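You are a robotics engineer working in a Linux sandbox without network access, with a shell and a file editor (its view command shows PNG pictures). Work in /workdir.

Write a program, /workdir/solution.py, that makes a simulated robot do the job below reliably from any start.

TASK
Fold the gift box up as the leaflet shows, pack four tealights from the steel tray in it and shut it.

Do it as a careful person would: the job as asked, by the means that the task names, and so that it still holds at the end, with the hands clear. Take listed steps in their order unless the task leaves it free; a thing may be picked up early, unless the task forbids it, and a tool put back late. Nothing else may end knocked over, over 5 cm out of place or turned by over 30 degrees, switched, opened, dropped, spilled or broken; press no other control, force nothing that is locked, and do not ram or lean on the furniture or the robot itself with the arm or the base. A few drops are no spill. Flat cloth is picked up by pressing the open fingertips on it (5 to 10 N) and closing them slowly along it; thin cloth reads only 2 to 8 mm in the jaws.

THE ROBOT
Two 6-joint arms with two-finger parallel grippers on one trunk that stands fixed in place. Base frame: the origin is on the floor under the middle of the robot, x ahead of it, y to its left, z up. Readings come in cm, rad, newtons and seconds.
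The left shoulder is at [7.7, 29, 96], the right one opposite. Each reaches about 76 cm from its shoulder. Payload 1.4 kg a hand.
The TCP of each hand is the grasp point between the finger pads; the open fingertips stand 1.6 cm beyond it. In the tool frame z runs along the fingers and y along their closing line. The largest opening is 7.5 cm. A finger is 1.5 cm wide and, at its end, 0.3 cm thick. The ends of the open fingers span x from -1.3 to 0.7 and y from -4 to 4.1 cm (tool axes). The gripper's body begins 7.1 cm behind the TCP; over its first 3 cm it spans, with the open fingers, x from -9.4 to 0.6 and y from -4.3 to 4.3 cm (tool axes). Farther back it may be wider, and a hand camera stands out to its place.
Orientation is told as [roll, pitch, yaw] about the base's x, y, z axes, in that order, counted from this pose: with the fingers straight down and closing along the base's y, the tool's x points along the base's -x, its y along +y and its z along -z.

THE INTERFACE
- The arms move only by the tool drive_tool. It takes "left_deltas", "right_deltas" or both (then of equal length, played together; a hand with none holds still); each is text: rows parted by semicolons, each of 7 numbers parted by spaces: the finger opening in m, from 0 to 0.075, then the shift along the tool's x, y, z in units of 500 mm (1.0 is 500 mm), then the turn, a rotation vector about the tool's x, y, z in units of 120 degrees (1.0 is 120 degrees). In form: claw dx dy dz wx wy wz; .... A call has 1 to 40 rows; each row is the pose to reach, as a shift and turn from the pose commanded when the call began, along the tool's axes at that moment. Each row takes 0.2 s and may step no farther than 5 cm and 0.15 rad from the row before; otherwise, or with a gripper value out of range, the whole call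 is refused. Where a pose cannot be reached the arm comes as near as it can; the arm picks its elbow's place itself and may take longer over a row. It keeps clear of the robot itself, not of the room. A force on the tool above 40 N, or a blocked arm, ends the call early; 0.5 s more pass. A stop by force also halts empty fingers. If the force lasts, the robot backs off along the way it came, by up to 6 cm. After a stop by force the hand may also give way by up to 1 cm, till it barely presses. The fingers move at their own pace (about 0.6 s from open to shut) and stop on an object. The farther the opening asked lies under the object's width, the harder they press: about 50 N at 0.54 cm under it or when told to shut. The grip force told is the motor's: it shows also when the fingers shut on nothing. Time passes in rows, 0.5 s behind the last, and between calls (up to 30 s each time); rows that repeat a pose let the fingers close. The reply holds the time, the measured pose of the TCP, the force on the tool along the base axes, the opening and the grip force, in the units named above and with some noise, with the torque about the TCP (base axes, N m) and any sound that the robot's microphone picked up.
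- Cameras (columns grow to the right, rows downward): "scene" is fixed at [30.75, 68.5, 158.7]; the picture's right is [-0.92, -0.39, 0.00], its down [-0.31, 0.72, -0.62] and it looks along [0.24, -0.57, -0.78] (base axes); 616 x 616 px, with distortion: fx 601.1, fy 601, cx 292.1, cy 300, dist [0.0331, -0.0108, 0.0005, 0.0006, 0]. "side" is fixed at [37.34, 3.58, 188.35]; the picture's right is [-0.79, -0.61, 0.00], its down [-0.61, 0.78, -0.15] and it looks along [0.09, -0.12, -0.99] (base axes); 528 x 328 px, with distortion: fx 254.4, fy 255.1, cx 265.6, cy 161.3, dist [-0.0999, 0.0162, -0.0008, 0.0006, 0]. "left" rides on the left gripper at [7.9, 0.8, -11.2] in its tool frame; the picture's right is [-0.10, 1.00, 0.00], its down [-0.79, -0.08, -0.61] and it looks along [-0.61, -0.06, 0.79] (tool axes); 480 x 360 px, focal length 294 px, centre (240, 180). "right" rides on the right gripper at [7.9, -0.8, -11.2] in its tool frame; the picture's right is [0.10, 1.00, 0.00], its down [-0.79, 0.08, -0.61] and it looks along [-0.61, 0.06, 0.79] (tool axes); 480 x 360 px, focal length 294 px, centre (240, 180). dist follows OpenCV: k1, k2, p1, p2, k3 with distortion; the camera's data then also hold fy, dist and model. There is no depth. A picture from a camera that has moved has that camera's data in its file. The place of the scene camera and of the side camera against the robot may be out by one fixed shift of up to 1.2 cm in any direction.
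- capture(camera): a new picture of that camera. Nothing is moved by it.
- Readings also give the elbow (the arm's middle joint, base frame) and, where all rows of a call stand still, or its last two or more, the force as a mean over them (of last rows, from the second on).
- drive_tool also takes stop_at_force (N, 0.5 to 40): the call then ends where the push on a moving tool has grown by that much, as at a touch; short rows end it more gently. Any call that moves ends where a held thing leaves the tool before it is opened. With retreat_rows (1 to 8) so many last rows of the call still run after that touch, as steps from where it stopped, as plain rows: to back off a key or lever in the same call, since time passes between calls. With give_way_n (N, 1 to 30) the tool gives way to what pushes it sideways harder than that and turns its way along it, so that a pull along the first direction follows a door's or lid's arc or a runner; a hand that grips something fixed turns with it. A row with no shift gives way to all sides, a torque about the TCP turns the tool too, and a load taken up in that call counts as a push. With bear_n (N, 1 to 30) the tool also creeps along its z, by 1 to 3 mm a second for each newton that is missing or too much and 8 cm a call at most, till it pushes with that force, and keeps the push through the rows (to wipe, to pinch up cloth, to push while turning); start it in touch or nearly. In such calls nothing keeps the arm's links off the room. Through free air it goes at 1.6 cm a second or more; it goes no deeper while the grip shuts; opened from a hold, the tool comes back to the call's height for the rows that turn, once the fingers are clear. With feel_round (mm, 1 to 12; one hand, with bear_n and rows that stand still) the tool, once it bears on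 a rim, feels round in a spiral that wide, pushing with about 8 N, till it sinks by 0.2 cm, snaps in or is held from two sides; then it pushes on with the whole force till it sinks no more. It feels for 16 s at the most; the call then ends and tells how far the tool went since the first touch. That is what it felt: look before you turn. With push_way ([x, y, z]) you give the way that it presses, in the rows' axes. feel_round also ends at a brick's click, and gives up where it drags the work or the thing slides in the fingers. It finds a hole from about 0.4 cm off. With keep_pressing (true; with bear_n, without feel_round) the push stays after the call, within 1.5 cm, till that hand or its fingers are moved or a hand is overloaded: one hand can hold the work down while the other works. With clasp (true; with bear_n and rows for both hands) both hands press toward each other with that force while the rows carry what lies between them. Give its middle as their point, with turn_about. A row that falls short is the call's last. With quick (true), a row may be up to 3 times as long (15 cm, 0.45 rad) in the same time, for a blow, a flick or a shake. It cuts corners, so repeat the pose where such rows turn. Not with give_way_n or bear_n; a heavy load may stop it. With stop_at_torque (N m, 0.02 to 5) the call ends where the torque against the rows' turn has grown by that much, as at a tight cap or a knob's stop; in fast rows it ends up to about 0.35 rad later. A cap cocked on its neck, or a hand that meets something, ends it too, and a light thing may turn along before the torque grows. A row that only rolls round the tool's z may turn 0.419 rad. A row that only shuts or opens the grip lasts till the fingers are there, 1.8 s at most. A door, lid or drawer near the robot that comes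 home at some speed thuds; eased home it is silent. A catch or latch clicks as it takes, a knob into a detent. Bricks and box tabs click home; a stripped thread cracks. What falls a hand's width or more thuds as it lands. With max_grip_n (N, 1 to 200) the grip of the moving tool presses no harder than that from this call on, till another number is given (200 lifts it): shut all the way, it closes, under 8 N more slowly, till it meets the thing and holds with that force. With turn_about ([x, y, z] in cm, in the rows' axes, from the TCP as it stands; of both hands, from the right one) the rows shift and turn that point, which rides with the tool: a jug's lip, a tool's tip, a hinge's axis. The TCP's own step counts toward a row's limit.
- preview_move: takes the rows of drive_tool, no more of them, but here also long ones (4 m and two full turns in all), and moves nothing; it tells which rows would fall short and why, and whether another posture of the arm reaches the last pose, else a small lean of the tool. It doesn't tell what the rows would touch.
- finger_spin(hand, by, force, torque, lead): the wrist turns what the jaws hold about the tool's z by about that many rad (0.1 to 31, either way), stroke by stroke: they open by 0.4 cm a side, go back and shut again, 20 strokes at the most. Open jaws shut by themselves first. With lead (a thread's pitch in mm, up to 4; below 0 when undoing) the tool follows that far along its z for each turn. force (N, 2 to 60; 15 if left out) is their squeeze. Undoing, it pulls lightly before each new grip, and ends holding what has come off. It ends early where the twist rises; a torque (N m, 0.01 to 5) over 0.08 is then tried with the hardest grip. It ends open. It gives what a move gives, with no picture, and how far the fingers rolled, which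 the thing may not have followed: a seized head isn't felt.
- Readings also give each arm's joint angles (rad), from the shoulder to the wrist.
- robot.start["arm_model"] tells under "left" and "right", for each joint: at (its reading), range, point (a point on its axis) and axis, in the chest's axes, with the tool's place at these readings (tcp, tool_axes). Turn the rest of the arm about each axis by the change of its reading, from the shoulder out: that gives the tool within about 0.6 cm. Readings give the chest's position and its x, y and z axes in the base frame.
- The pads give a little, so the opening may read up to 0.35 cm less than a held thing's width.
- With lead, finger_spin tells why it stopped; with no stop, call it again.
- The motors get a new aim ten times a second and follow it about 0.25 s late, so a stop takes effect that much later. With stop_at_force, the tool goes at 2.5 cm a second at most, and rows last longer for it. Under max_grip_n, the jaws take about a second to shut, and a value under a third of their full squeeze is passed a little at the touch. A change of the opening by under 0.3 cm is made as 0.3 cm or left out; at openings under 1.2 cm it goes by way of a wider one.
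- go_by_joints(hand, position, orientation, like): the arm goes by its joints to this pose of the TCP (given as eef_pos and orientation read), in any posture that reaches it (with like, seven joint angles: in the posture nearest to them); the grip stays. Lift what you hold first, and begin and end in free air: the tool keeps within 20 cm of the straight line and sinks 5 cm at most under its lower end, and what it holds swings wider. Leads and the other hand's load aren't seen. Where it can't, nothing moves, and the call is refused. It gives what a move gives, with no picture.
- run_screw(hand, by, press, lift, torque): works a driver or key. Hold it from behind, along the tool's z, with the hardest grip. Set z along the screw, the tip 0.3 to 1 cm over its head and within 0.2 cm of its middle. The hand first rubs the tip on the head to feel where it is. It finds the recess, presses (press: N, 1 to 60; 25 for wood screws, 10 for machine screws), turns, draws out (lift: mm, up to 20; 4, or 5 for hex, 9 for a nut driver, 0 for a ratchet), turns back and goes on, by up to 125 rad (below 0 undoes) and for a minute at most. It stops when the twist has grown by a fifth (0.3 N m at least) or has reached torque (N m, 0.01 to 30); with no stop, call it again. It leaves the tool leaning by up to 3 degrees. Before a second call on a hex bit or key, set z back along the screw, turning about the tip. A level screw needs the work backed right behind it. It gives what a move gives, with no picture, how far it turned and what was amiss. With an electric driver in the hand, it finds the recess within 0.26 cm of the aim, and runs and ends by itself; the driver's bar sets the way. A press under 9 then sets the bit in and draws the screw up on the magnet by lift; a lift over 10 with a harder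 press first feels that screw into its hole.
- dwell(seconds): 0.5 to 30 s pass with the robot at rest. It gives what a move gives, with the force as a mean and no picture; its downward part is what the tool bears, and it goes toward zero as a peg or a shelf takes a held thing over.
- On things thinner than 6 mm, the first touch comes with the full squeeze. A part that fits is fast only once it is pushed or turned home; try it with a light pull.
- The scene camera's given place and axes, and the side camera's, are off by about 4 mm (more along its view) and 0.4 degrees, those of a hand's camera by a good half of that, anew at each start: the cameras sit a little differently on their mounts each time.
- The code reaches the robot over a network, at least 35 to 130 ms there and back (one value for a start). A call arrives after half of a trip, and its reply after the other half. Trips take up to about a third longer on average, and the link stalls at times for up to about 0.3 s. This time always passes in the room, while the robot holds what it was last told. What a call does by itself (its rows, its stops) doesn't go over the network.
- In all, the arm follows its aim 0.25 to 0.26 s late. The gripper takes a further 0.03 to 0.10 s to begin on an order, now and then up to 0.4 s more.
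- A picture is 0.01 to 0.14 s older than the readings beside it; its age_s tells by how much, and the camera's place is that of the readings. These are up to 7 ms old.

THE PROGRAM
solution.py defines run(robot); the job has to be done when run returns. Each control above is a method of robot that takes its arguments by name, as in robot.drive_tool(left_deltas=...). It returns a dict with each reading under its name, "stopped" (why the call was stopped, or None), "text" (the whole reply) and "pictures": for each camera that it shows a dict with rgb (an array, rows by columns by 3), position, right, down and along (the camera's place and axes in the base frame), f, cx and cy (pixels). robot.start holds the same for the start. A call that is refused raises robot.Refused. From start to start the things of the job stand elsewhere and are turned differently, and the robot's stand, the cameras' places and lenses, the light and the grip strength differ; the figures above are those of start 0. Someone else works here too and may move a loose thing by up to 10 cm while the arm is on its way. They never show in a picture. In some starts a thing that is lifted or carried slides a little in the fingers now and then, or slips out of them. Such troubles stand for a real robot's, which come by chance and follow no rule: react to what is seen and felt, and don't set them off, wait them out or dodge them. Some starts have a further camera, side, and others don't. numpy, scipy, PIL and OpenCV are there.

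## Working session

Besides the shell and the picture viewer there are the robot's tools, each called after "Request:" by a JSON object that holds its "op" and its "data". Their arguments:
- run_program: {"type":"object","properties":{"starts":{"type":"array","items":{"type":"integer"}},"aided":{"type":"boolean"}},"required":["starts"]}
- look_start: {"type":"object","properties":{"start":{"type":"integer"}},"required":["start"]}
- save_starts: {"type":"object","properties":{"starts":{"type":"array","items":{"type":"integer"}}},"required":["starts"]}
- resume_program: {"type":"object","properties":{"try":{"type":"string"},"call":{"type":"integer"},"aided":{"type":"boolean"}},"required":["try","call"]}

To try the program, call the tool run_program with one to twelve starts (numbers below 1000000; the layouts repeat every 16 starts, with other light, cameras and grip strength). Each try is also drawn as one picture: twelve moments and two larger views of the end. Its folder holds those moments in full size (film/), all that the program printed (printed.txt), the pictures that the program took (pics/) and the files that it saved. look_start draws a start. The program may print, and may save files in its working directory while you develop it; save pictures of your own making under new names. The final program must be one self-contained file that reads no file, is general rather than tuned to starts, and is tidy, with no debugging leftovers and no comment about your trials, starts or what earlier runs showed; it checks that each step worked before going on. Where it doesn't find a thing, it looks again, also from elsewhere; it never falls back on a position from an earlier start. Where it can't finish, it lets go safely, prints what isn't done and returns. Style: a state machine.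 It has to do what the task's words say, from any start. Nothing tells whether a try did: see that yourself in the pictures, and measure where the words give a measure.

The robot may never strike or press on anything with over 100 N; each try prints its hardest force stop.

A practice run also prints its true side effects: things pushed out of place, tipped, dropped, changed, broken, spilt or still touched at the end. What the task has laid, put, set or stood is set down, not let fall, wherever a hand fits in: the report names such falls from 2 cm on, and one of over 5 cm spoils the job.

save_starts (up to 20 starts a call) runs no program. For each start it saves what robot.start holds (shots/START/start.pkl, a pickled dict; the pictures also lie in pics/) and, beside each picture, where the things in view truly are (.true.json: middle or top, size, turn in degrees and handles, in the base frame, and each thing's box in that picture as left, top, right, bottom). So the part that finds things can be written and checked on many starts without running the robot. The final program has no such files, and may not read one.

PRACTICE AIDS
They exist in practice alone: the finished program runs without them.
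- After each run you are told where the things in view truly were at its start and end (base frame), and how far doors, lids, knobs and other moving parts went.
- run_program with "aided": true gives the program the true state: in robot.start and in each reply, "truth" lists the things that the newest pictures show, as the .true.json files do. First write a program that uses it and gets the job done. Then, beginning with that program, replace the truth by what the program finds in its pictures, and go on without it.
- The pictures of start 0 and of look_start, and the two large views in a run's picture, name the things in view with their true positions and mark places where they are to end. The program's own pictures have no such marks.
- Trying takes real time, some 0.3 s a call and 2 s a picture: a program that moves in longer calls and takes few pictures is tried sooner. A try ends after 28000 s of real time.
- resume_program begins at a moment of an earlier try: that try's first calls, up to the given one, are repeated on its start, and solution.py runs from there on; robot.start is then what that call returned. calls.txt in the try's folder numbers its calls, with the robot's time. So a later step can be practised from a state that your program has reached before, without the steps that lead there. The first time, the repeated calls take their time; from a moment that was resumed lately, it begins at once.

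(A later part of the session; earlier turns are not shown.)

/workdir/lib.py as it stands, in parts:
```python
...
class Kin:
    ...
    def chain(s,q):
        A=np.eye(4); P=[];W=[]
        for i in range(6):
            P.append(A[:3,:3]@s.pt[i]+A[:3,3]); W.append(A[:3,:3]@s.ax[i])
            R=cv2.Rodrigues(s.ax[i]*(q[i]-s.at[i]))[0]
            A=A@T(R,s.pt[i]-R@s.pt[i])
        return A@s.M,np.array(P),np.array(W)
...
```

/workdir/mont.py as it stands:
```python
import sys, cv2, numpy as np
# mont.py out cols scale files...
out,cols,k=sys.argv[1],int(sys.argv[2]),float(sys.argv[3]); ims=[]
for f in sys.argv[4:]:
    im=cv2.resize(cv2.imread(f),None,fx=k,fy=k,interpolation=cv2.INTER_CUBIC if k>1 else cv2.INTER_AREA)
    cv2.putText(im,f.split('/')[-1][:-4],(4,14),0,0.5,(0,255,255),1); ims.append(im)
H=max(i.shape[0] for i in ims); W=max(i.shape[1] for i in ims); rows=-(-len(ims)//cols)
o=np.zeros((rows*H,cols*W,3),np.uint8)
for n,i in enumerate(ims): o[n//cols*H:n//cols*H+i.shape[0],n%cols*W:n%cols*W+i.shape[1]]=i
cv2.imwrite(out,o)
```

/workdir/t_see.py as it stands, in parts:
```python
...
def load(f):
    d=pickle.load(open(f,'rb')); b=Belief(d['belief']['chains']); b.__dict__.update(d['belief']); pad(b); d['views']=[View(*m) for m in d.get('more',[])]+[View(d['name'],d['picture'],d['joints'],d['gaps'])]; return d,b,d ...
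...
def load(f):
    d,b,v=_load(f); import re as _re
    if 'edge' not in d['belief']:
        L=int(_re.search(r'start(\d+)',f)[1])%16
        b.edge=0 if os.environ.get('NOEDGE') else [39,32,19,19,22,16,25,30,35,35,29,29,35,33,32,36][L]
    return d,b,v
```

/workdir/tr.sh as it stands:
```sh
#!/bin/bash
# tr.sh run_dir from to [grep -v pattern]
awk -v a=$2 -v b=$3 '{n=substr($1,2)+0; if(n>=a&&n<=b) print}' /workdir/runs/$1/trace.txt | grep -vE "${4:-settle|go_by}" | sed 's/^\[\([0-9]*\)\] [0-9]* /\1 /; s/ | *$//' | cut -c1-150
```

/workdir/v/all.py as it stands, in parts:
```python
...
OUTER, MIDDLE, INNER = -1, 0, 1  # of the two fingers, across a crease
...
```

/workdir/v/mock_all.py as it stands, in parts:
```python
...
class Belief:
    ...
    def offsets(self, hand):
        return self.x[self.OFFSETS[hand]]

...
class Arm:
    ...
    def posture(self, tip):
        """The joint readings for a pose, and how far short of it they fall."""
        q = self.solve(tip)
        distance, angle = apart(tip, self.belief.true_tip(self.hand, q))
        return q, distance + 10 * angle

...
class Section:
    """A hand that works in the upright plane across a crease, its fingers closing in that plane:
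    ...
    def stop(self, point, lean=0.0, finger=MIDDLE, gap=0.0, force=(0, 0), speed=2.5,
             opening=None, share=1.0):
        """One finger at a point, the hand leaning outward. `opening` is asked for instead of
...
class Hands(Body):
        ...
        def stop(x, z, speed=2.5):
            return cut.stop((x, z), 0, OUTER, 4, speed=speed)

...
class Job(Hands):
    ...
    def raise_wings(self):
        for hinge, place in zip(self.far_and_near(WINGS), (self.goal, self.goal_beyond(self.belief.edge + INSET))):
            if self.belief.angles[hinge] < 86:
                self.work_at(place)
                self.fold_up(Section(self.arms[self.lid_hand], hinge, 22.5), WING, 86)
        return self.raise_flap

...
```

```bash
cd /workdir && ./tr.sh 106_start0 404 440; echo ...; ./tr.sh 106_start0 536 562; grep -n "tray" runs/106_start15/log.txt | cut -c1-200;  ./tr.sh 106_start15 12 28; ./tr.sh 106_start15 458 482
```

```text
406 nick r -9.4,22.5,-0.3 err 0.1,0.0,-0.2 g4.0 N0 F13 |  | 43.4 6.7 179
407 nick r -8.3,22.6,0.7 err 0.5,0.1,-0.5 g3.2 N0 F23
408 nick/release r -5.3,22.3,8.7 err -0.6,-0.2,0.2 g7.5 N0 F6 |  | 43.5 6.8 179
410 look r -11.1,22.6,9.0 err 0.0,0.1,0.5 g0.0 N37 F9
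412 nick r -9.0,22.5,2.8 err -0.2,0.0,0.6 g7.5 N0 F2
415 nick r -9.4,22.6,-0.4 err 0.0,0.1,-0.3 g4.1 N3 F13 |  | 43.4 6.9 179
416 nick r -8.3,22.7,0.6 err 0.6,0.2,-0.5 g3.3 N0 F20
417 nick/release r -5.1,22.4,8.5 err -0.4,-0.1,-0.0 g7.3 N0 F6 |  | 43.4 7.1 179
419 look r -11.3,22.4,8.8 err -0.2,-0.1,0.3 g0.0 N36 F8
421 nick r -8.9,22.5,3.1 err 0.1,0.0,0.3 g7.5 N0 F2
424 nick r -9.5,22.5,-0.6 err -0.0,-0.0,-0.5 g4.2 N8 F13
425 nick r -8.3,22.9,0.5 err 0.5,0.4,-0.5 g3.4 N0 F23 |  | 43.3 7.2 179
426 nick/release r -5.2,22.4,8.6 err -0.6,-0.1,0.1 g7.3 N0 F7 |  | 43.3 7.5 179
428 look r -11.2,22.6,9.1 err -0.1,0.1,0.6 g0.0 N38 F9
430 nick r -8.9,22.6,2.9 err 0.1,0.1,0.0 g7.5 N0 F4
431 nick r -9.4,22.5,-0.6 err 0.1,0.0,-0.5 g4.1 N6 F13
432 nick r -8.3,22.8,0.4 err 0.5,0.3,-0.5 g3.3 N0 F21
433 nick/release r -5.1,22.5,8.6 err -0.4,0.0,0.1 g7.3 N0 F6 |  | 43.3 7.7 179
435 look r -11.4,22.6,9.0 err -0.3,0.1,0.5 g0.0 N39 F9
437 park/rise r -11.0,22.9,10.4 err 0.2,0.1,-0.6 g0.0 N39 F4
440 carry/approach l 8.2,-0.1,9.9 err 0.0,-0.1,-0.1 g4.0 N0 F6
...
537 look r 11.4,22.5,8.3 err 0.2,0.0,-0.2 g0.0 N38 F5
539 nick r 9.0,22.7,2.7 err 0.0,0.2,0.0 g7.5 N0 F3
541 nick r 9.8,23.0,-0.6 err 0.4,0.5,-0.5 g4.1 N7 F11 |  | 48.6 6.2 179
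542 nick r 9.5,23.2,0.4 err -0.1,0.7,-0.2 g3.4 N0 F19 |  | 48.7 6.3 179
543 nick/release r 5.1,22.4,8.3 err 0.4,-0.1,-0.2 g7.3 N0 F4 |  | 48.4 6.3 178
545 look r 11.1,22.4,8.5 err -0.1,-0.1,-0.0 g0.0 N36 F5
547 nick r 9.5,22.8,2.8 err 0.5,0.3,-0.1 g7.5 N0 F2
550 nick r 10.0,22.9,-0.5 err 0.5,0.4,-0.4 g4.2 N6 F12 |  | 48.2 6.3 177
551 nick r 9.6,23.1,0.5 err -0.1,0.6,-0.2 g3.4 N0 F18
552 nick/release r 5.0,22.6,8.4 err 0.3,0.1,-0.1 g7.3 N0 F3 |  | 47.9 6.3 176
554 look r 11.4,22.6,8.7 err 0.2,0.1,0.2 g0.0 N40 F5
556 nick r 9.3,22.6,3.1 err 0.3,0.1,0.2 g7.5 N0 F3
558 nick r 10.0,23.1,-0.5 err 0.5,0.6,-0.4 g4.1 N6 F11 |  | 47.7 6.2 176
559 nick r 9.6,23.3,0.5 err -0.1,0.8,-0.2 g3.3 N0 F18 |  | 47.8 6.2 176
560 nick/release r 4.8,22.5,8.6 err 0.1,0.0,0.1 g7.3 N0 F2 |  | 47.4 6.2 174
562 look r 11.1,22.6,8.5 err -0.0,0.1,0.0 g0.0 N39 F4
6:== move_tray_aside (call 7, t 4, real 7)
7:[11] tray 51.3 -15.4 0 true ([52.1, -15.3], 179.0)
8:[14] tray 51.8 -15.9 0 true ([52.1, -15.3], 179.0)
9:== move_tray_aside (call 25, t 29, real 27)
10:[28] tray 44.7 -38.4 0 true ([45.1, -38.3], -179.0)
13 slide_tray/approach r -8.6,55.6,15.5 err 0.0,0.1,0.1 g0.0 N36 F6
15 move_tray_aside/slide_tray r -8.1,53.4,3.4 err 0.3,0.5,0.0 g4.5 N0 F3
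18 move_tray_aside/slide_tray r -8.3,53.0,-0.1 err 0.0,0.1,1.0 g4.5 N0 F9
19 move_tray_aside/slide_tray r -8.4,52.8,0.4 err -0.1,-0.2,0.3 g4.5 N0 F2
20 slide_tray/grip r -8.5,52.8,0.4 err -0.2,-0.1,0.3 g0.2 N54 F1
21 move_tray_aside/slide_tray r -9.4,77.3,0.3 err -0.4,-0.2,0.2 g0.2 N54 F3
24 slide_tray/grip r -9.0,77.7,0.2 err 0.0,0.2,0.1 g3.5 N0 F2
25 move_tray_aside/slide_tray r -9.6,77.3,10.5 err -0.6,-0.1,0.3 g3.5 N0 F2
27 locate_tray/approach r -8.3,72.1,24.0 err 0.1,0.0,-0.0 g0.0 N37 F5
458 keep_place/carry l 8.2,0.1,2.0 err 0.0,0.1,0.2 g4.0 N0 F3
459 carry/grip l 8.1,0.1,1.9 err -0.1,0.1,0.1 g0.2 N32 F5 |  | 45.9 5.2 177
460 keep_place/carry l 12.7,0.3,2.0 err -0.3,0.2,0.2 g0.2 N32 F7 |  | 41.4 5.9 180
463 keep_place/carry l 8.3,0.2,10.8 err -0.1,0.2,-0.0 g4.0 N0 F2
467 approach r 2.3,27.6,14.2 err -0.2,-0.1,0.2 g7.5 N0 F3
470 look r 2.7,33.3,8.8 err 0.2,0.0,0.3 g0.0 N41 F2
472 nick r 2.6,30.8,2.1 err 0.1,0.2,0.2 g7.5 N0 F2
474 nick r 2.4,32.3,0.5 err -0.1,0.9,0.6 g3.8 N0 F18
475 nick r 2.6,31.9,0.8 err 0.1,0.1,-1.1 g3.1 N0 F15
476 nick/release r 2.5,26.9,8.5 err 0.0,0.1,0.0 g7.3 N0 F3 |  | 41.4 5.8 180
478 look r 2.5,33.1,8.4 err 0.0,-0.1,-0.1 g0.0 N41 F5
480 nick r 2.9,30.8,2.3 err 0.4,0.1,-0.0 g7.5 N0 F1
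482 nick r 2.8,32.1,-0.2 err 0.3,0.7,-0.1 g3.8 N0 F13
```

```bash
cd /workdir && cat > t_most.py <<'E'
import dev,pickle,glob,sys,numpy as np
from dev import *
for run in sys.argv[1:]:
    f=sorted(glob.glob('/workdir/runs/%s/cp/*raise_wings.pkl'%run))[-1]; job=pickle.load(open(f,'rb'))[0]; arm=job.arms['right']; b=job.belief
    print(run,'offs',np.degrees(b.offsets('right')).round(1),arm.chain.limits[3])
    for y in (6,12,18):
        out=[]
        for x in (38,41,44,46.5,49):
            b.x[:3]=x,y,np.pi; cut=Section(arm,'wing+',22.5)
            ok=[t for t in range(20,70,2) if arm.posture(cut.stop((0.2,-0.3),-t,INNER,4).tip)[1]<0.1]
            out.append('%g:%s'%(x,max(ok,default=0)))
        print('  y',y,*out)
E
python t_most.py 106_start0 106_start8 106_start15; for s in 8 15 1; do grep -E " nick " runs/106_start$s/trace.txt | tail -18 | awk '{print $1,$5,$7,$8,$9,$10}' | tr '\n' ';' | cut -c1-900; echo; done; ./tr.sh 106_start0 585 612
```

```text
106_start0 offs [ 0.9 -0.5  0.2  0.3  1.2  4. ] [-1.54  1.54]
  y 6 38:44 41:40 44:36 46.5:34 49:32
  y 12 38:42 41:36 44:36 46.5:32 49:30
  y 18 38:36 41:32 44:28 46.5:30 49:26
106_start8 offs [ 0.3  0.   0.  -0.3 -0.5 -2.1] [-1.54  1.54]
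  y 6 38:44 41:40 44:36 46.5:34 49:30
  y 12 38:40 41:36 44:32 46.5:28 49:30
  y 18 38:36 41:32 44:28 46.5:0 49:20
106_start15 offs [ 0.   0.1  0.5  2.  -0.6 -1.9] [-1.54  1.54]
  y 6 38:48 41:44 44:38 46.5:36 49:34
  y 12 38:44 41:40 44:36 46.5:32 49:32
  y 18 38:40 41:36 44:30 46.5:0 49:22
[424] -8.7,22.5,2.7 0.2,0.0,0.2 g7.5 N0 F2;[427] -9.4,22.6,-0.5 0.1,0.1,-0.5 g4.1 N2 F14;[428] -8.2,22.6,0.5 0.6,0.1,-0.5 g3.3 N0 F21;[433] -8.7,22.8,2.9 0.3,0.3,0.2 g7.5 N0 F2;[436] -9.3,22.7,-0.5 0.1,0.2,-0.4 g4.2 N7 F14;[437] -8.2,22.5,0.6 0.6,0.0,-0.5 g3.4 N0 F21;[442] -8.8,22.7,2.9 0.1,0.2,0.3 g7.5 N0 F2;[444] -9.3,22.7,-0.5 0.1,0.2,-0.4 g4.0 N4 F15;[445] -8.2,22.5,0.7 0.5,-0.0,-0.3 g3.6 N22 F23;[516] 8.9,22.6,1.5 0.3,0.1,-0.1 g7.5 N0 F3;[519] 9.8,22.7,-0.5 0.3,0.2,-0.4 g4.0 N3 F11;[520] 9.2,22.7,0.4 -0.3,0.2,-0.2 g3.3 N0 F19;[525] 9.8,22.8,2.8 0.8,0.3,-0.1 g7.5 N0 F3;[528] 10.0,22.7,-0.5 0.5,0.2,-0.4 g4.2 N7 F12;[529] 9.6,22.9,0.7 -0.0,0.4,-0.1 g3.7 N8 F19;[575] 3.1,30.8,1.7 0.6,0.3,-0.1 g7.5 N0 F2;[577] 2.7,31.4,-0.4 0.2,0.0,-0.4 g3.9 N5 F10;[578] 2.7,30.4,1.1 0.2,-0.5,0.1 g3.3 N7 F21;

[850] 2.8,30.6,1.6 0.3,0.1,0.0 g7.5 N0 F2;[852] 2.5,32.0,-0.2 0.0,0.6,-0.1 g3.9 N0 F15;[853] 2.5,31.1,0.8 0.0,-0.4,-0.4 g3.0 N0 F18;[858] 2.9,30.5,1.5 0.4,0.0,0.1 g7.4 N0 F2;[861] 2.5,31.9,-0.2 0.0,0.5,-0.1 g3.8 N0 F15;[862] 2.5,31.2,0.8 0.0,-0.2,-0.4 g3.0 N0 F18;[886] 2.9,30.5,1.3 0.4,0.1,-0.1 g7.5 N0 F3;[889] 2.8,31.8,-0.2 0.3,0.4,-0.1 g3.9 N0 F15;[890] 2.8,31.1,0.8 0.3,-0.2,-0.4 g3.0 N0 F18;[895] 2.8,30.6,1.7 0.3,0.1,0.1 g7.5 N0 F2;[898] 2.6,32.0,-0.2 0.1,0.6,-0.1 g3.8 N0 F14;[899] 2.6,31.2,0.8 0.1,-0.3,-0.4 g3.0 N0 F18;[904] 3.1,30.6,1.3 0.6,0.2,-0.0 g7.5 N0 F3;[907] 2.9,32.0,-0.2 0.3,0.6,-0.1 g3.9 N0 F15;[908] 2.8,31.2,0.8 0.3,-0.3,-0.4 g3.0 N0 F18;[933] 2.8,30.6,1.4 0.3,0.2,0.1 g7.5 N0 F3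;[936] 2.6,31.8,-0.2 0.1,0.4,-0.1 g3.8 N0 F15;[937] 2.6,31.0,0.8 0.1,-0.3,-0.4 g3.0 N0 F18;

[400] -8.8,22.6,2.9 0.1,0.1,0.3 g7.5 N0 F3;[403] -9.6,22.7,-0.1 -0.1,0.2,-0.0 g4.1 N5 F16;[404] -8.4,23.2,1.1 0.6,0.7,-0.3 g3.3 N0 F24;[409] -8.9,22.6,3.1 0.1,0.1,0.3 g7.5 N0 F2;[411] -9.6,22.6,-0.1 -0.2,0.1,-0.0 g4.1 N6 F15;[412] -8.4,22.9,1.3 0.6,0.4,-0.2 g3.6 N22 F23;[458] 9.3,22.7,1.0 0.7,0.2,-0.3 g7.5 N0 F2;[461] 9.6,22.7,-0.1 0.2,0.2,-0.1 g4.2 N8 F14;[462] 9.2,22.8,0.9 -0.2,0.3,-0.2 g3.4 N0 F19;[467] 9.2,22.6,2.3 0.3,0.1,-0.1 g7.5 N0 F2;[469] 9.7,22.7,-0.1 0.2,0.2,-0.0 g4.1 N8 F13;[470] 9.3,22.8,0.9 -0.1,0.3,-0.2 g3.4 N0 F19;[475] 9.5,22.7,2.9 0.5,0.2,0.0 g7.5 N0 F3;[478] 9.9,22.7,-0.1 0.4,0.2,-0.0 g4.1 N8 F14;[479] 9.6,22.8,0.9 -0.0,0.3,-0.1 g3.7 N13 F20;[534] 2.9,30.5,1.7 0.4,0.0,0.0 g7.5 N0 F3;[537] 2.4,31.7,-0.1 -0.1,0.3,-0.0 g3.9 N6 F12;[538] 2.5,30.6,1.4 -0.0,-0.5,0.1 g3.4 N12 F20;

585 approach r 5.7,22.5,14.0 err 0.1,-0.0,-0.0 g7.5 N0 F5
588 look r 11.8,22.7,8.4 err 0.6,0.2,-0.1 g0.0 N34 F4
590 nick r 9.3,22.7,2.3 err 0.4,0.2,-0.2 g7.5 N0 F3
592 nick r 9.7,22.7,-0.5 err 0.3,0.2,-0.4 g4.2 N9 F12 |  | 49.2 5.8 179
593 nick r 9.5,23.0,0.5 err 0.1,0.5,-0.1 g3.7 N6 F19 | w+=36
594 nick/release r 4.9,22.5,8.3 err 0.2,0.0,-0.2 g7.3 N0 F3 | w+=12 | 48.9 5.6 177
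596 look r 11.6,22.5,8.4 err 0.4,-0.0,-0.1 g0.0 N39 F4
598 scoop r 10.0,22.6,2.2 err 0.3,0.1,-0.0 g5.8 N0 F3
601 scoop r 10.3,23.1,0.1 err 0.4,0.6,-0.9 g2.2 N11 F5 | w+=19 | 48.9 5.6 178
602 scoop r 8.0,22.9,2.4 err 0.4,0.4,-0.6 g0.0 N38 F5 | w+=13 | 49.1 5.8 180
603 scoop r 5.8,22.7,1.8 err -0.6,0.2,-0.8 g0.0 N39 F6
604 scoop/wait dwell
605 scoop r 8.7,23.1,2.3 err 1.1,0.6,-0.7 g0.0 N38 F5
606 scoop r 4.4,22.4,8.6 err -0.2,-0.1,0.1 g7.5 N0 F5
608 look r 11.4,22.5,8.5 err 0.2,-0.0,0.0 g0.0 N37 F4
610 scoop r 9.9,22.6,2.3 err 0.3,0.1,-0.1 g5.8 N0 F5
612 scoop r 10.3,22.6,-0.1 err 0.5,0.1,-1.0 g2.4 N6 F5 | w+=8 | 48.9 5.9 -180/workdir/t_most.py:4: DeprecationWarning: Pickle, copy, and deepcopy support will be removed from itertools in Python 3.14.
  f=sorted(glob.glob('/workdir/runs/%s/cp/*raise_wings.pkl'%run))[-1]; job=pickle.load(open(f,'rb'))[0]; arm=job.arms['right']; b=job.belief
```

```bash
cd /workdir && ./tr.sh 106_start7 538 584 'settle|go_by'; grep -A12 "== raise_lid" runs/106_start7/log.txt | cut -c1-170 | head -24; ./tr.sh 106_start3 520 560 | grep -E "lift_by"
```

```text
541 stop_front/approach l -0.0,-11.5,11.9 err -0.0,0.2,-0.1 g0.0 N43 F3
543 raise_lid/stop_front l -0.1,-9.5,3.1 err -0.1,-0.3,0.1 g0.0 N42 F4
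545 lift_by_wing/approach r 6.8,23.9,10.9 err 0.0,-0.1,-0.1 g4.0 N0 F3
547 raise_lid/lift_by_wing r 8.0,24.3,2.0 err 0.5,0.3,-0.0 g4.0 N0 F3
550 lift_by_wing/grip r 7.7,24.2,2.0 err 0.2,0.2,0.0 g0.3 N14 F2 | w+=94 | 39.0 6.5 180
551 raise_lid/lift_by_wing r 7.8,21.0,11.3 err 0.3,1.4,0.4 g0.3 N14 F8 | lid=3 | 39.1 7.2 179 tilt 12
552 raise_lid/lift_by_wing r 7.8,15.6,15.2 err 0.3,1.2,1.0 g0.3 N9 F5 | s-=89 lid=26 w+=89 | 39.1 7.4 179 tilt 11
553 lift_by_wing/wait dwell
554 raise_lid/lift_by_wing r 7.8,21.6,8.6 err 0.3,0.1,-0.0 g0.3 N10 F4 | lid=25 w+=94 | 38.4 5.6 -179
555 lift_by_wing/grip r 7.6,21.5,8.4 err 0.1,-0.0,-0.2 g4.0 N0 F6 | lid=6
556 raise_lid/lift_by_wing r 6.9,20.0,14.3 err -0.3,-0.2,-0.1 g4.0 N0 F3
559 lift_by_wing/approach r 0.1,27.7,19.1 err 0.1,0.0,0.1 g7.5 N0 F6
562 sweep_lid/approach r 0.2,27.7,18.8 err 0.2,0.1,-0.2 g7.5 N0 F4
564 raise_lid/sweep_lid r 0.4,25.1,3.2 err 0.4,-0.1,-0.2 g7.5 N0 F5 | lid=7
565 raise_lid/sweep_lid r 0.3,-1.9,18.0 err 0.3,-0.2,-0.0 g7.5 N0 F6 | be-=92 | 38.2 7.5 -180
566 sweep_lid/wait dwell
567 raise_lid/sweep_lid r -0.2,24.8,21.5 err -0.2,0.1,-0.1 g7.5 N0 F6
570 sweep_lid/approach r 0.1,27.7,18.8 err 0.1,0.1,-0.2 g7.5 N0 F2
572 raise_lid/sweep_lid r 0.3,22.5,9.5 err 0.3,-0.1,-0.2 g7.5 N0 F6
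573 raise_lid/sweep_lid r 0.4,-1.9,18.1 err 0.4,-0.2,0.1 g7.5 N0 F7 |  | 38.2 7.4 -180
574 sweep_lid/wait dwell
575 raise_lid/sweep_lid r -0.4,24.8,21.6 err -0.4,0.1,0.1 g7.5 N0 F6 | lid=35
578 sweep_lid/approach r 0.1,27.7,19.0 err 0.1,0.0,0.0 g7.5 N0 F3
580 raise_lid/sweep_lid r 0.3,22.2,10.1 err 0.3,-0.1,-0.2 g7.5 N0 F6
581 raise_lid/sweep_lid r 0.2,-1.8,18.1 err 0.2,-0.2,0.1 g7.5 N0 F7
582 sweep_lid/wait dwell
583 raise_lid/sweep_lid r -0.2,24.9,21.6 err -0.2,0.1,0.1 g7.5 N0 F6 | lid=37
== raise_lid (call 538, t 845, real 1165)
[542] stop_front le 92/93 x1 box 0.1 0.2 1 z0.2 | rim=100~10(80)* be-=91~3(75)*
[546] lift_by_wing ri 115/112 x1 box 0.2 0.1 1 z0.2 | rim=100~11(80)*
[560] lift_by_wing ri 139/146 x3 box 0.1 0.4 -0 z0.2 | rim=100~11(80)* lid=7~2(6?)
== raise_lid (call 560, t 876, real 1214)
[563] sweep_lid ri 146/148 x1 box 0.1 0.1 -0 z0.2 | rim=100~11(80)*
[568] sweep_lid ri 130/133 x5 box -0.5 -0.3 0 z0.3 | rim=100~11(80)* lid=30~2(7?)
== raise_lid (call 568, t 893, real 1241)
[571] sweep_lid ri 117/126 x1 box -0.1 -0.2 1 z0.2 | rim=101~11(80)*
[576] sweep_lid ri 145/132 x5 box -0.6 -0.3 1 z0.2 | fr=96~2(90)* rim=101~11(80)* bk=7~2(0?) lid=29~2(35)*
== raise_lid (call 576, t 910, real 1277)
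[579] sweep_lid ri 142/144 x1 box -0.3 -0.2 1 z0.2 | fr=96~3(90)* rim=101~11(80)*
[584] sweep_lid ri 154/128 x3 box -0.6 -0.4 1 z0.2 | fr=96~2(90)* rim=101~11(80)* lid=30~2(37)* w-=105~2(96?)
ENOUGH in raise_lid
END raise_lid call 584 t 927 real 1313 bk=1 fr=90 in=99 be-=92 fe-=90 w-=96 s-=89 lid=37 fl=56 be+=92 fe+=90 w+=94 s+=89 rim=80 | 38.2 7.4 -180
552 lift_by_wing/approach r -5.5,24.1,10.9 err 0.1,0.1,0.0 g4.0 N0 F2
554 raise_lid/lift_by_wing r -6.9,24.1,2.0 err 0.4,0.1,-0.0 g4.0 N0 F3
556 lift_by_wing/grip r -7.4,24.0,2.0 err -0.1,-0.0,0.0 g0.3 N13 F2 | w-=101 | 38.3 6.6 180
557 raise_lid/lift_by_wing r -7.4,21.0,11.3 err -0.1,1.4,0.4 g0.3 N14 F9 | lid=2 | 38.3 7.2 180 tilt 13
558 raise_lid/lift_by_wing r -7.1,16.1,15.1 err 0.2,1.7,0.8 g0.3 N9 F10 | w-=102 lid=8 | 38.3 7.5 -179 tilt 8
559 lift_by_wing/wait dwell
560 raise_lid/lift_by_wing r -6.6,21.7,8.1 err 0.7,0.1,-0.5 g0.3 N9 F6 | w-=99 lid=6 | 38.1 6.6 178
```

```bash
cd /workdir && awk '{n=substr($1,2)+0; if(n>=597&&n<=720) print}' runs/106_start0/log.txt | cut -c1-120 | sed 's/fold_up//; s/box.*|//'; ./tr.sh 106_start0 612 680 'settle|go_by|look|release|wait' | cut -c1-110 | head -30; for s in 1 2 3 6 8 11; do grep -E "lift_by_wing ri|sweep_lid ri" runs/106_start$s/log.txt | grep -oE "(bk|lid)=[^ ]*" | tr '\n' ' '; grep -oE "tilt [0-9]+" runs/106_start$s/trace.txt | tr '\n' ' '; echo; done; sed -n 1,75p src/b_box.py
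```

```text
[597]  ri 248/175 x1  w+=17~4(12)
[609]  ri 229/171 x2  w+=20~3(13)*
[620]  ri 240/174 x2  w+=20~3(10)*
[625]  ri 138/102 x1  w+=21~3(10)*
[628]  ri 250/183 x1  w+=20~2(10)*
[640]  ri 239/174 x2  w+=20~3(10)*
[652]  ri 244/177 x2  w+=20~3(10)*
[658]  ri 248/179 x2  w+=20~3(10)*
[668]  ri 243/176 x2  w+=19~3(10)*
[678]  ri 246/178 x2  w+=20~3(10)*
[690]  ri 242/175 x2  w+=19~3(10)*
[702]  ri 245/176 x2  w+=18~4(10)*
[709]  ri 255/183 x2  w+=20~3(10)*
[714]  ri 139/102 x1  w+=20~3(10)*
[717]  ri 247/182 x1  w+=20~2(10)*
612 scoop r 10.3,22.6,-0.1 err 0.5,0.1,-1.0 g2.4 N6 F5 | w+=8 | 48.9 5.9 -180
613 scoop r 8.0,23.0,2.3 err 0.4,0.5,-0.5 g0.0 N39 F5 | w+=10 | 48.9 5.7 -179
614 scoop r 6.1,22.6,1.9 err -0.7,0.1,-0.7 g0.0 N39 F7
616 scoop r 8.6,23.0,2.1 err 1.0,0.5,-0.7 g0.0 N38 F5
617 scoop r 4.5,22.6,8.6 err -0.2,0.1,0.1 g7.5 N0 F6
621 recover/let_go r 11.2,22.2,8.6 err -0.1,-0.0,-0.1 g2.0 N0 F2
622 let_go/rise r 10.9,22.1,11.3 err -0.4,-0.1,0.3 g2.0 N0 F1
624 approach r 5.7,22.6,14.2 err 0.0,0.1,0.2 g7.5 N0 F5
629 scoop r 9.7,22.7,2.6 err 0.1,0.2,0.2 g5.8 N0 F2
632 scoop r 10.3,22.9,-0.1 err 0.5,0.4,-0.9 g2.5 N6 F7 |  | 48.8 5.6 -180
633 scoop r 8.2,22.8,2.3 err 0.5,0.3,-0.5 g0.0 N39 F5 |  | 48.8 5.7 -179
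634 scoop r 6.0,22.7,1.9 err -0.7,0.2,-0.7 g0.0 N39 F7
636 scoop r 8.6,23.1,2.0 err 1.0,0.6,-0.7 g0.0 N38 F5
637 scoop r 4.6,22.5,8.6 err -0.0,0.0,0.1 g7.5 N0 F6
641 scoop r 9.9,22.7,2.3 err 0.3,0.2,-0.1 g5.8 N0 F5
644 scoop r 10.3,22.9,-0.1 err 0.5,0.4,-0.9 g2.4 N6 F6
645 scoop r 8.1,22.9,2.3 err 0.5,0.4,-0.5 g0.0 N39 F5 |  | 48.7 5.7 -178
646 scoop r 6.5,22.7,2.0 err -0.2,0.2,-0.6 g0.0 N39 F7
648 scoop r 8.7,23.0,2.0 err 1.0,0.5,-0.8 g0.0 N38 F5
649 scoop r 4.4,22.5,8.4 err -0.2,0.0,-0.1 g7.5 N0 F5
653 scoop r 9.6,22.5,2.5 err -0.0,-0.0,0.1 g5.8 N0 F2
654 scoop r 10.6,22.8,-0.3 err 0.8,0.3,-1.1 g2.2 N1 F6 | w+=6 | 48.5 5.5 -178 tilt 6
655 scoop r 4.6,22.5,8.8 err -0.0,0.0,0.3 g7.3 N0 F5 | w+=10 | 49.4 5.4 -179
659 scoop r 9.6,22.5,2.6 err -0.0,-0.0,0.2 g5.8 N0 F2
660 scoop r 10.3,22.9,-0.1 err 0.5,0.4,-0.9 g2.4 N7 F6 | w+=9 | 49.3 5.4 -179
661 scoop r 8.1,23.0,2.2 err 0.5,0.5,-0.6 g0.0 N38 F6 |  | 49.2 5.4 -179
662 scoop r 6.1,22.6,1.9 err -0.6,0.1,-0.7 g0.0 N39 F6
664 scoop r 8.7,22.9,2.0 err 1.1,0.4,-0.7 g0.0 N38 F5
665 scoop r 4.6,22.5,8.5 err -0.1,-0.0,0.0 g7.5 N0 F5
669 scoop r 9.8,22.5,2.4 err 0.1,0.0,0.1 g5.8 N0 F2
bk=6~2(0?) bk=42~5(0?) lid=8~6(10) tilt 1 tilt 1 tilt 11 tilt 8 
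tilt 3 tilt 3 tilt 1 tilt 12 tilt 8 tilt 8 
bk=5~2(0?) bk=42~3(0?) lid=10~3(12) tilt 2 tilt 13 tilt 8 
bk=4~2(0?) bk=9~2(0?) bk=44~3(0?) lid=8~3(12) tilt 1 tilt 1 tilt 3 tilt 1 tilt 1 tilt 1 tilt 2 tilt 1 tilt 1 tilt 12 tilt 10 tilt 9 tilt 8 tilt 5 
bk=7~2(0?) bk=40~5(0?) lid=9~6(9) tilt 3 tilt 1 tilt 1 tilt 3 tilt 2 tilt 2 tilt 1 tilt 1 tilt 10 tilt 5 
bk=9~2(0?) bk=43~3(0?) lid=10~3(13) tilt 2 tilt 1 tilt 2 tilt 1 tilt 1 tilt 1 tilt 2 tilt 1 tilt 11 tilt 6 


# ---------------------------------------------------------------- the box's cut
# Box frame: origin under the middle of the floor, y toward the lid, z up.
# Panels of the +x side end in "+", their mirror images in "-".

CARD = 0.26
HALF_WIDTH, HALF_LENGTH, EAR_CREASE = 8.15, 8.65, 8.32
WALL, RIM, INNER_WALL, LID, FLAP, WING = 4.77, 0.68, 4.68, 16.3, 3.83, 4.01


class Panel:
    """A convex piece of card, hinged on its parent; the outline lies in the flat blank."""

    def __init__(self, parent, pivot, axis, outline):
        self.parent = parent
        self.pivot = np.array([*pivot, CARD / 2])
        self.axis = np.array([*axis, 0.0])
        outline = np.array(outline, float)
        self.corners = np.c_[outline, np.zeros(len(outline))]
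        sides = np.roll(outline, -1, 0) - outline
        outward = np.c_[sides[:, 1], -sides[:, 0], np.zeros(len(sides))]
        self.normals = np.vstack([outward, [0, 0, 1], [0, 0, -1]])
        self.levels = np.r_[(outward[:, :2] * outline).sum(1), CARD, 0]
        samples, tangents = [], []
        for corner, side in zip(outline, sides):
            length = np.linalg.norm(side)
            count = max(1, int(length / 0.55))
            samples += [[*(corner + side * (i + 0.5) / count), 0] for i in range(count)]
            tangents += [[*(side / length), 0]] * count
        self.samples, self.tangents = np.array(samples), np.array(tangents)
        self.on_crease = (np.abs(np.cross(self.samples - self.pivot, self.axis)[:, 2]) < 1e-6) & bool(parent)


def cut_blank():
    def mirror(outline):
        return [(-x, y) for x, y in outline][::-1]

    def whole(half):
        return half + mirror(half)

    panels = {
        "floor": Panel(None, (0, 0), (1, 0), whole([(8.15, -8.65), (8.15, 8.65)])),
        "front": Panel("floor", (0, -8.65), (-1, 0), whole([(8.2, -13.42), (8.2, -8.65)])),
        "rim": Panel("front", (0, -13.42), (-1, 0), whole([(7.9, -14.1), (8.1, -13.42)])),
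        "inner": Panel("rim", (0, -14.1), (-1, 0), whole([(7.55, -18.78), (7.85, -14.1)])),
        "back": Panel("floor", (0, 8.65), (1, 0), whole([(8.15, 8.65), (8.15, 13.42)])),
        "lid": Panel("back", (0, 13.42), (1, 0), whole([(7.65, 13.42), (7.65, 29.72)])),
        "flap": Panel("lid", (0, 29.72), (1, 0), whole([(7.1, 29.72), (6.0, 33.55)])),
    }
    for s, tag in ((1, "+"), (-1, "-")):
        sided = list if s > 0 else mirror
        panels["side" + tag] = Panel("floor", (8.15 * s, 0), (0, -s), sided(
            [(8.15, -8.32), (12.9, -8.32), (12.9, 8.32), (8.15, 8.32)]))
        panels["front ear" + tag] = Panel("side" + tag, (0, -8.32), (-1, 0), sided(
            [(8.4, -14.3), (11.65, -14.3), (12.7, -12.3), (12.7, -8.32), (8.4, -8.32)]))
        panels["back ear" + tag] = Panel("side" + tag, (0, 8.32), (1, 0), sided(
            [(8.45, 8.32), (12.72, 8.32), (12.72, 11.9), (11.66, 13.78), (8.45, 13.78)]))
        panels["wing" + tag] = Panel("lid", (7.65 * s, 0), (0, -s), sided(
            [(7.65, 13.9), (8.95, 14.5), (10.0, 15.6), (10.85, 16.8), (11.66, 18.3),
             (11.66, 27.4), (7.65, 28.8)]))
    return panels


PANELS = cut_blank()
NAMES = list(PANELS)
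HINGES = NAMES[1:]


def hangs_on(name, hinge):
    while name is not None and name != hinge:
        name = PANELS[name].parent
    return name is not None
```

```bash
cd /workdir && python - <<'E'
import cv2
im=cv2.imread('runs/106_start0/looks/640.jpg'); im=cv2.resize(im,None,fx=1.4,fy=1.4,interpolation=cv2.INTER_CUBIC); cv2.imwrite('v/a.png',im)
E
sed -n 195,312p src/d_belief.py
```

```text
        view.arms = cv2.dilate(np.float32((near > 0) & view.is_grey(view.tones)), np.ones((5, 5)))

    def edge_rows(self, view):
        """The edges that should show, with how each unknown would move them in the picture."""
        camera, camera_twists = self.camera(view)
        poses = self.poses()
        edges = view.card_edges(camera, poses)
        clear = ~self.hidden(view, camera, edges[0])
        points, pixels, normals, index, kinds, scales = (a[clear] for a in edges)
        slope = np.stack([((view.project(camera, points + 0.01 * e) - pixels) * normals).sum(1)
                          for e in np.eye(3)], 1) / 0.01
        lever = np.c_[slope, np.cross(points, slope)]
        jacobian = -lever @ camera_twists.T
        jacobian[:, :4] = lever @ twists_at(np.eye(3), self.box[:3, 3])[[0, 1, 5, 2]].T
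        axes = np.array([poses[h][:3, :3] @ PANELS[h].axis for h in HINGES])
        pivots = np.array([apply(poses[h], PANELS[h].pivot) for h in HINGES])
        jacobian[:, self.ANGLES] = lever @ np.c_[np.cross(pivots, axes), axes].T * MOVES_WITH[index]
        noise = np.hypot(1.0, 0.15 * scales) * np.choose(kinds, (1, 1.5, 1, 1.5))
        return (pixels, normals, kinds, scales), index, jacobian, noise

    def edge_misses(self, view, widest):
        """How far off those edges are found, searching as widely as their doubt calls for."""
        edges, index, jacobian, noise = self.edge_rows(view)
        if len(index) < 6:
            return None
        spread = 3 * np.sqrt(((jacobian @ self.cov) * jacobian).sum(1))
        reach = int(np.clip(np.percentile(spread, 90), 4, widest))
        offsets, found = view.find_edges(*edges, reach)
        found &= np.abs(offsets) < spread + 3
        return offsets, found, np.minimum(spread + 3, reach), noise, jacobian, index, edges[2]

    def fit(self, views):
        """Fit the card's edges in some pictures. Returns, per panel, the edge points that agree
        with the fit and those that a right fit would find."""
        for jitter in self.JITTERS:
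            self.reset(jitter, 0, self.JITTER_SPREAD)
        prior, information = self.x.copy(), np.linalg.inv(self.cov)
        for widest in (45, 32, 22, 15, 10, 7, 5, 4):
            parts = [part for part in (self.edge_misses(view, widest) for view in views) if part]
            if not parts:
                self.x = prior
                return np.zeros((2, len(NAMES)))
            offsets, found, width, noise, jacobian, index, kinds = map(np.concatenate, zip(*parts))
            step = np.zeros(len(prior))
            for share in (1, 0.6, 0.4, 0.3):
                miss = offsets - jacobian @ step
                weight = (found / (1 + (miss / (share * width)) ** 2) ** 2
                          / np.maximum(noise, width / 3) ** 2)
                cov = np.linalg.inv(information + jacobian.T @ (jacobian * weight[:, None]))
                step = cov @ (jacobian.T @ (weight * offsets) - information @ (self.x - prior))
            self.x += step
        self.cov = (cov + cov.T) / 2
        agree = found & (np.abs(offsets - jacobian @ step) < 0.6 * noise + 0.6)
        return (np.bincount(index, agree, len(NAMES)),
                np.bincount(index, np.choose(kinds, (0.85, 0.35, 0.85, 0.5)), len(NAMES)))

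    def cover(self, view):
        """How much card less how much else the picture shows where the box should be.
        The room's floor may look like card, so card counts only before the table."""
        camera, pixels = self.camera(view)[0], view.grid.reshape(1, -1, 2)
        rays = view.rays(camera, pixels[0])
        index, depth = first_hits(self.poses(), camera[:3, 3], rays)
        met = (index >= 0) & (view.sample(pixels, view.arms)[0] < 0.5)
        met[met] = ~self.hidden(view, camera, camera[:3, 3] + rays[met] * depth[met, None])
        before_table = view.on_level(camera, pixels[0, met], self.table)[:, 0] > self.edge
        return np.where(view.is_card(view.sample(pixels)[0, met]), before_table, -1).sum()

    def search(self, views, reach, turn):
        """Where the box's silhouette fits the pictures best, within that reach and turn."""
        box, poses, pairs = self.box, self.poses(), []
        grid = level_grid(box[:2, 3], 40 + reach, self.table)
        for view in views:
            camera = self.camera(view)[0]
            tones, shown = view.chart(camera, grid)
            shown[shown] = ~self.hidden(view, camera, grid[shown])
            chart = view.card_or_table(tones) * shown
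            rays = [apply(poses[name], panel.corners) - camera[:3, 3] for name, panel in PANELS.items()]
            inside = stencil([camera[:2, 3] - box[:2, 3] + ray[:, :2] * (self.table - camera[2, 3])
                              / np.minimum(ray[:, 2:], -1) for ray in rays], 40)
            around = cv2.dilate(inside, np.ones((13, 13), np.uint8)) - inside
            pairs.append((chart, inside - 2 * around))
        offset, turned, _ = best_match(pairs, np.arange(-turn, turn + 1, 4))
        return pose(rz(turned) @ box[:3, :3], box[:3, 3] + [*offset, 0])

    def see(self, *views):
        """Take in pictures, fitting them from one guess after the other until one convinces.
        Returns whether the box was recognised; if not, they change nothing."""
        for slot, view in enumerate(views):
            view.slot = slot
            self.tune(view)
            self.mark_arms(view)
            if view.name in HANDS:
                self.see_fingertips(view)
        prior, fits = (self.x, self.cov), []
        for moved in (False, True):
            for rank, guess in enumerate(self.guesses):
                self.x, self.cov = prior[0].copy(), prior[1].copy()
                for hinge, degrees in guess.items():
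                    self.expect_angle(hinge, degrees, 8)
                if moved:
                    self.expect_box(self.search(views, 14, 28), 1.0, 3)
                agree, due = self.fit(views)
                doubtful = MOVES_WITH[:, [HINGES.index(hinge) for hinge in guess]].any(1)
                share = agree.sum() / max(due.sum(), 25)
                sunk = sum(max(0, -10 - angle) for hinge, angle in self.angles.items() if "ear" not in hinge)
                score = (agree.sum() - 0.6 * due.sum() + 0.2 * sum(map(self.cover, views))
                         - 8 * moved - 2 * min(rank, 2) - 3 * sunk)
                fits.append((score, share, self.x, self.cov))
                if share > 1 and not sunk and agree[doubtful].sum() > 1.1 * due[doubtful].sum():
                    break
            if max(fits, key=lambda fit: fit[0])[1] > 0.9:
                break
        _, share, self.x, self.cov = max(fits, key=lambda fit: fit[0])
        if share < 0.6:
            self.x, self.cov = prior
        elif all(self.doubt(hinge) < 6 for hinge in list(self.guesses[0])[:1]):
            self.guesses = [{}]
        return share >= 0.6
```

View /workdir/v/a.png

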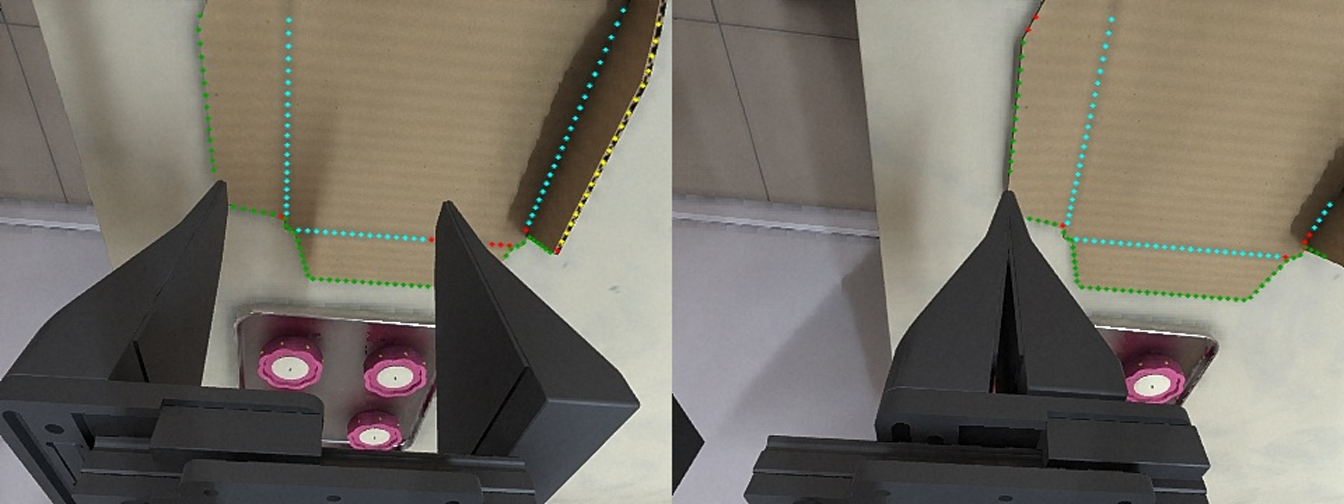

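```bash
cd /workdir && awk '{n=substr($1,2)+0; if(n>=259&&n<=400) print}' runs/106_start13/log.txt | cut -c1-170; python mont.py v/a.png 1 1.25 runs/106_start13/looks/289.jpg runs/106_start13/looks/390.jpg
```

```text
[259] sweep_front ri 195/223 x12 box -0.7 -0.2 0 z0.2 | fr=51~2(50) rim=26~6(50)* in=27~5(2)*
[262] tuck_front ri 98/117 x2 box -0.5 -0.1 0 z0.2 | rim=27~6(50)* in=28~5(2)*
   [276] roll_front_wall/tuck_front !! ['stopped in row 2 (right hand): the held thing left the tool']
   [284] roll_front_wall/tuck_front !! ['heard: click, click']
[289] tuck_front ri 144/156 x6 box -0.7 0.1 0 z0.2 | fr=87~1(90) rim=43~6(80)* in=43~6(99)*
[292] tuck_front ri 59/75 x2 box -0.6 0.1 0 z0.2 | rim=43~6(80)* in=43~6(99)*
[324] tuck_front ri 142/158 x12 box -0.6 -0.1 1 z0.2 | rim=44~5(82)* in=43~6(97)*
[327] tuck_front ri 69/83 x2 box -0.6 0.0 1 z0.2 | rim=44~6(82)* in=43~6(97)*
   [346] roll_front_wall/tuck_front !! ['stopped in row 8 (right hand): the force on the tool passed its limit at 40 N (the readings are from after the stop)']
[354] hold_floor le 141/128 x1 box -0.4 -0.2 0 z0.2 | rim=90~8(82) in=90~8(97)
[359] tuck_front ri 78/77 x1 box -0.4 -0.5 0 z0.2 |
[390] tuck_front ri 140/156 x12 box -0.5 -0.2 0 z0.2 | rim=44~5(82)* in=42~6(97)*
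[393] tuck_front ri 66/81 x2 box -0.5 -0.0 0 z0.2 | rim=43~6(82)* in=43~6(97)*
```

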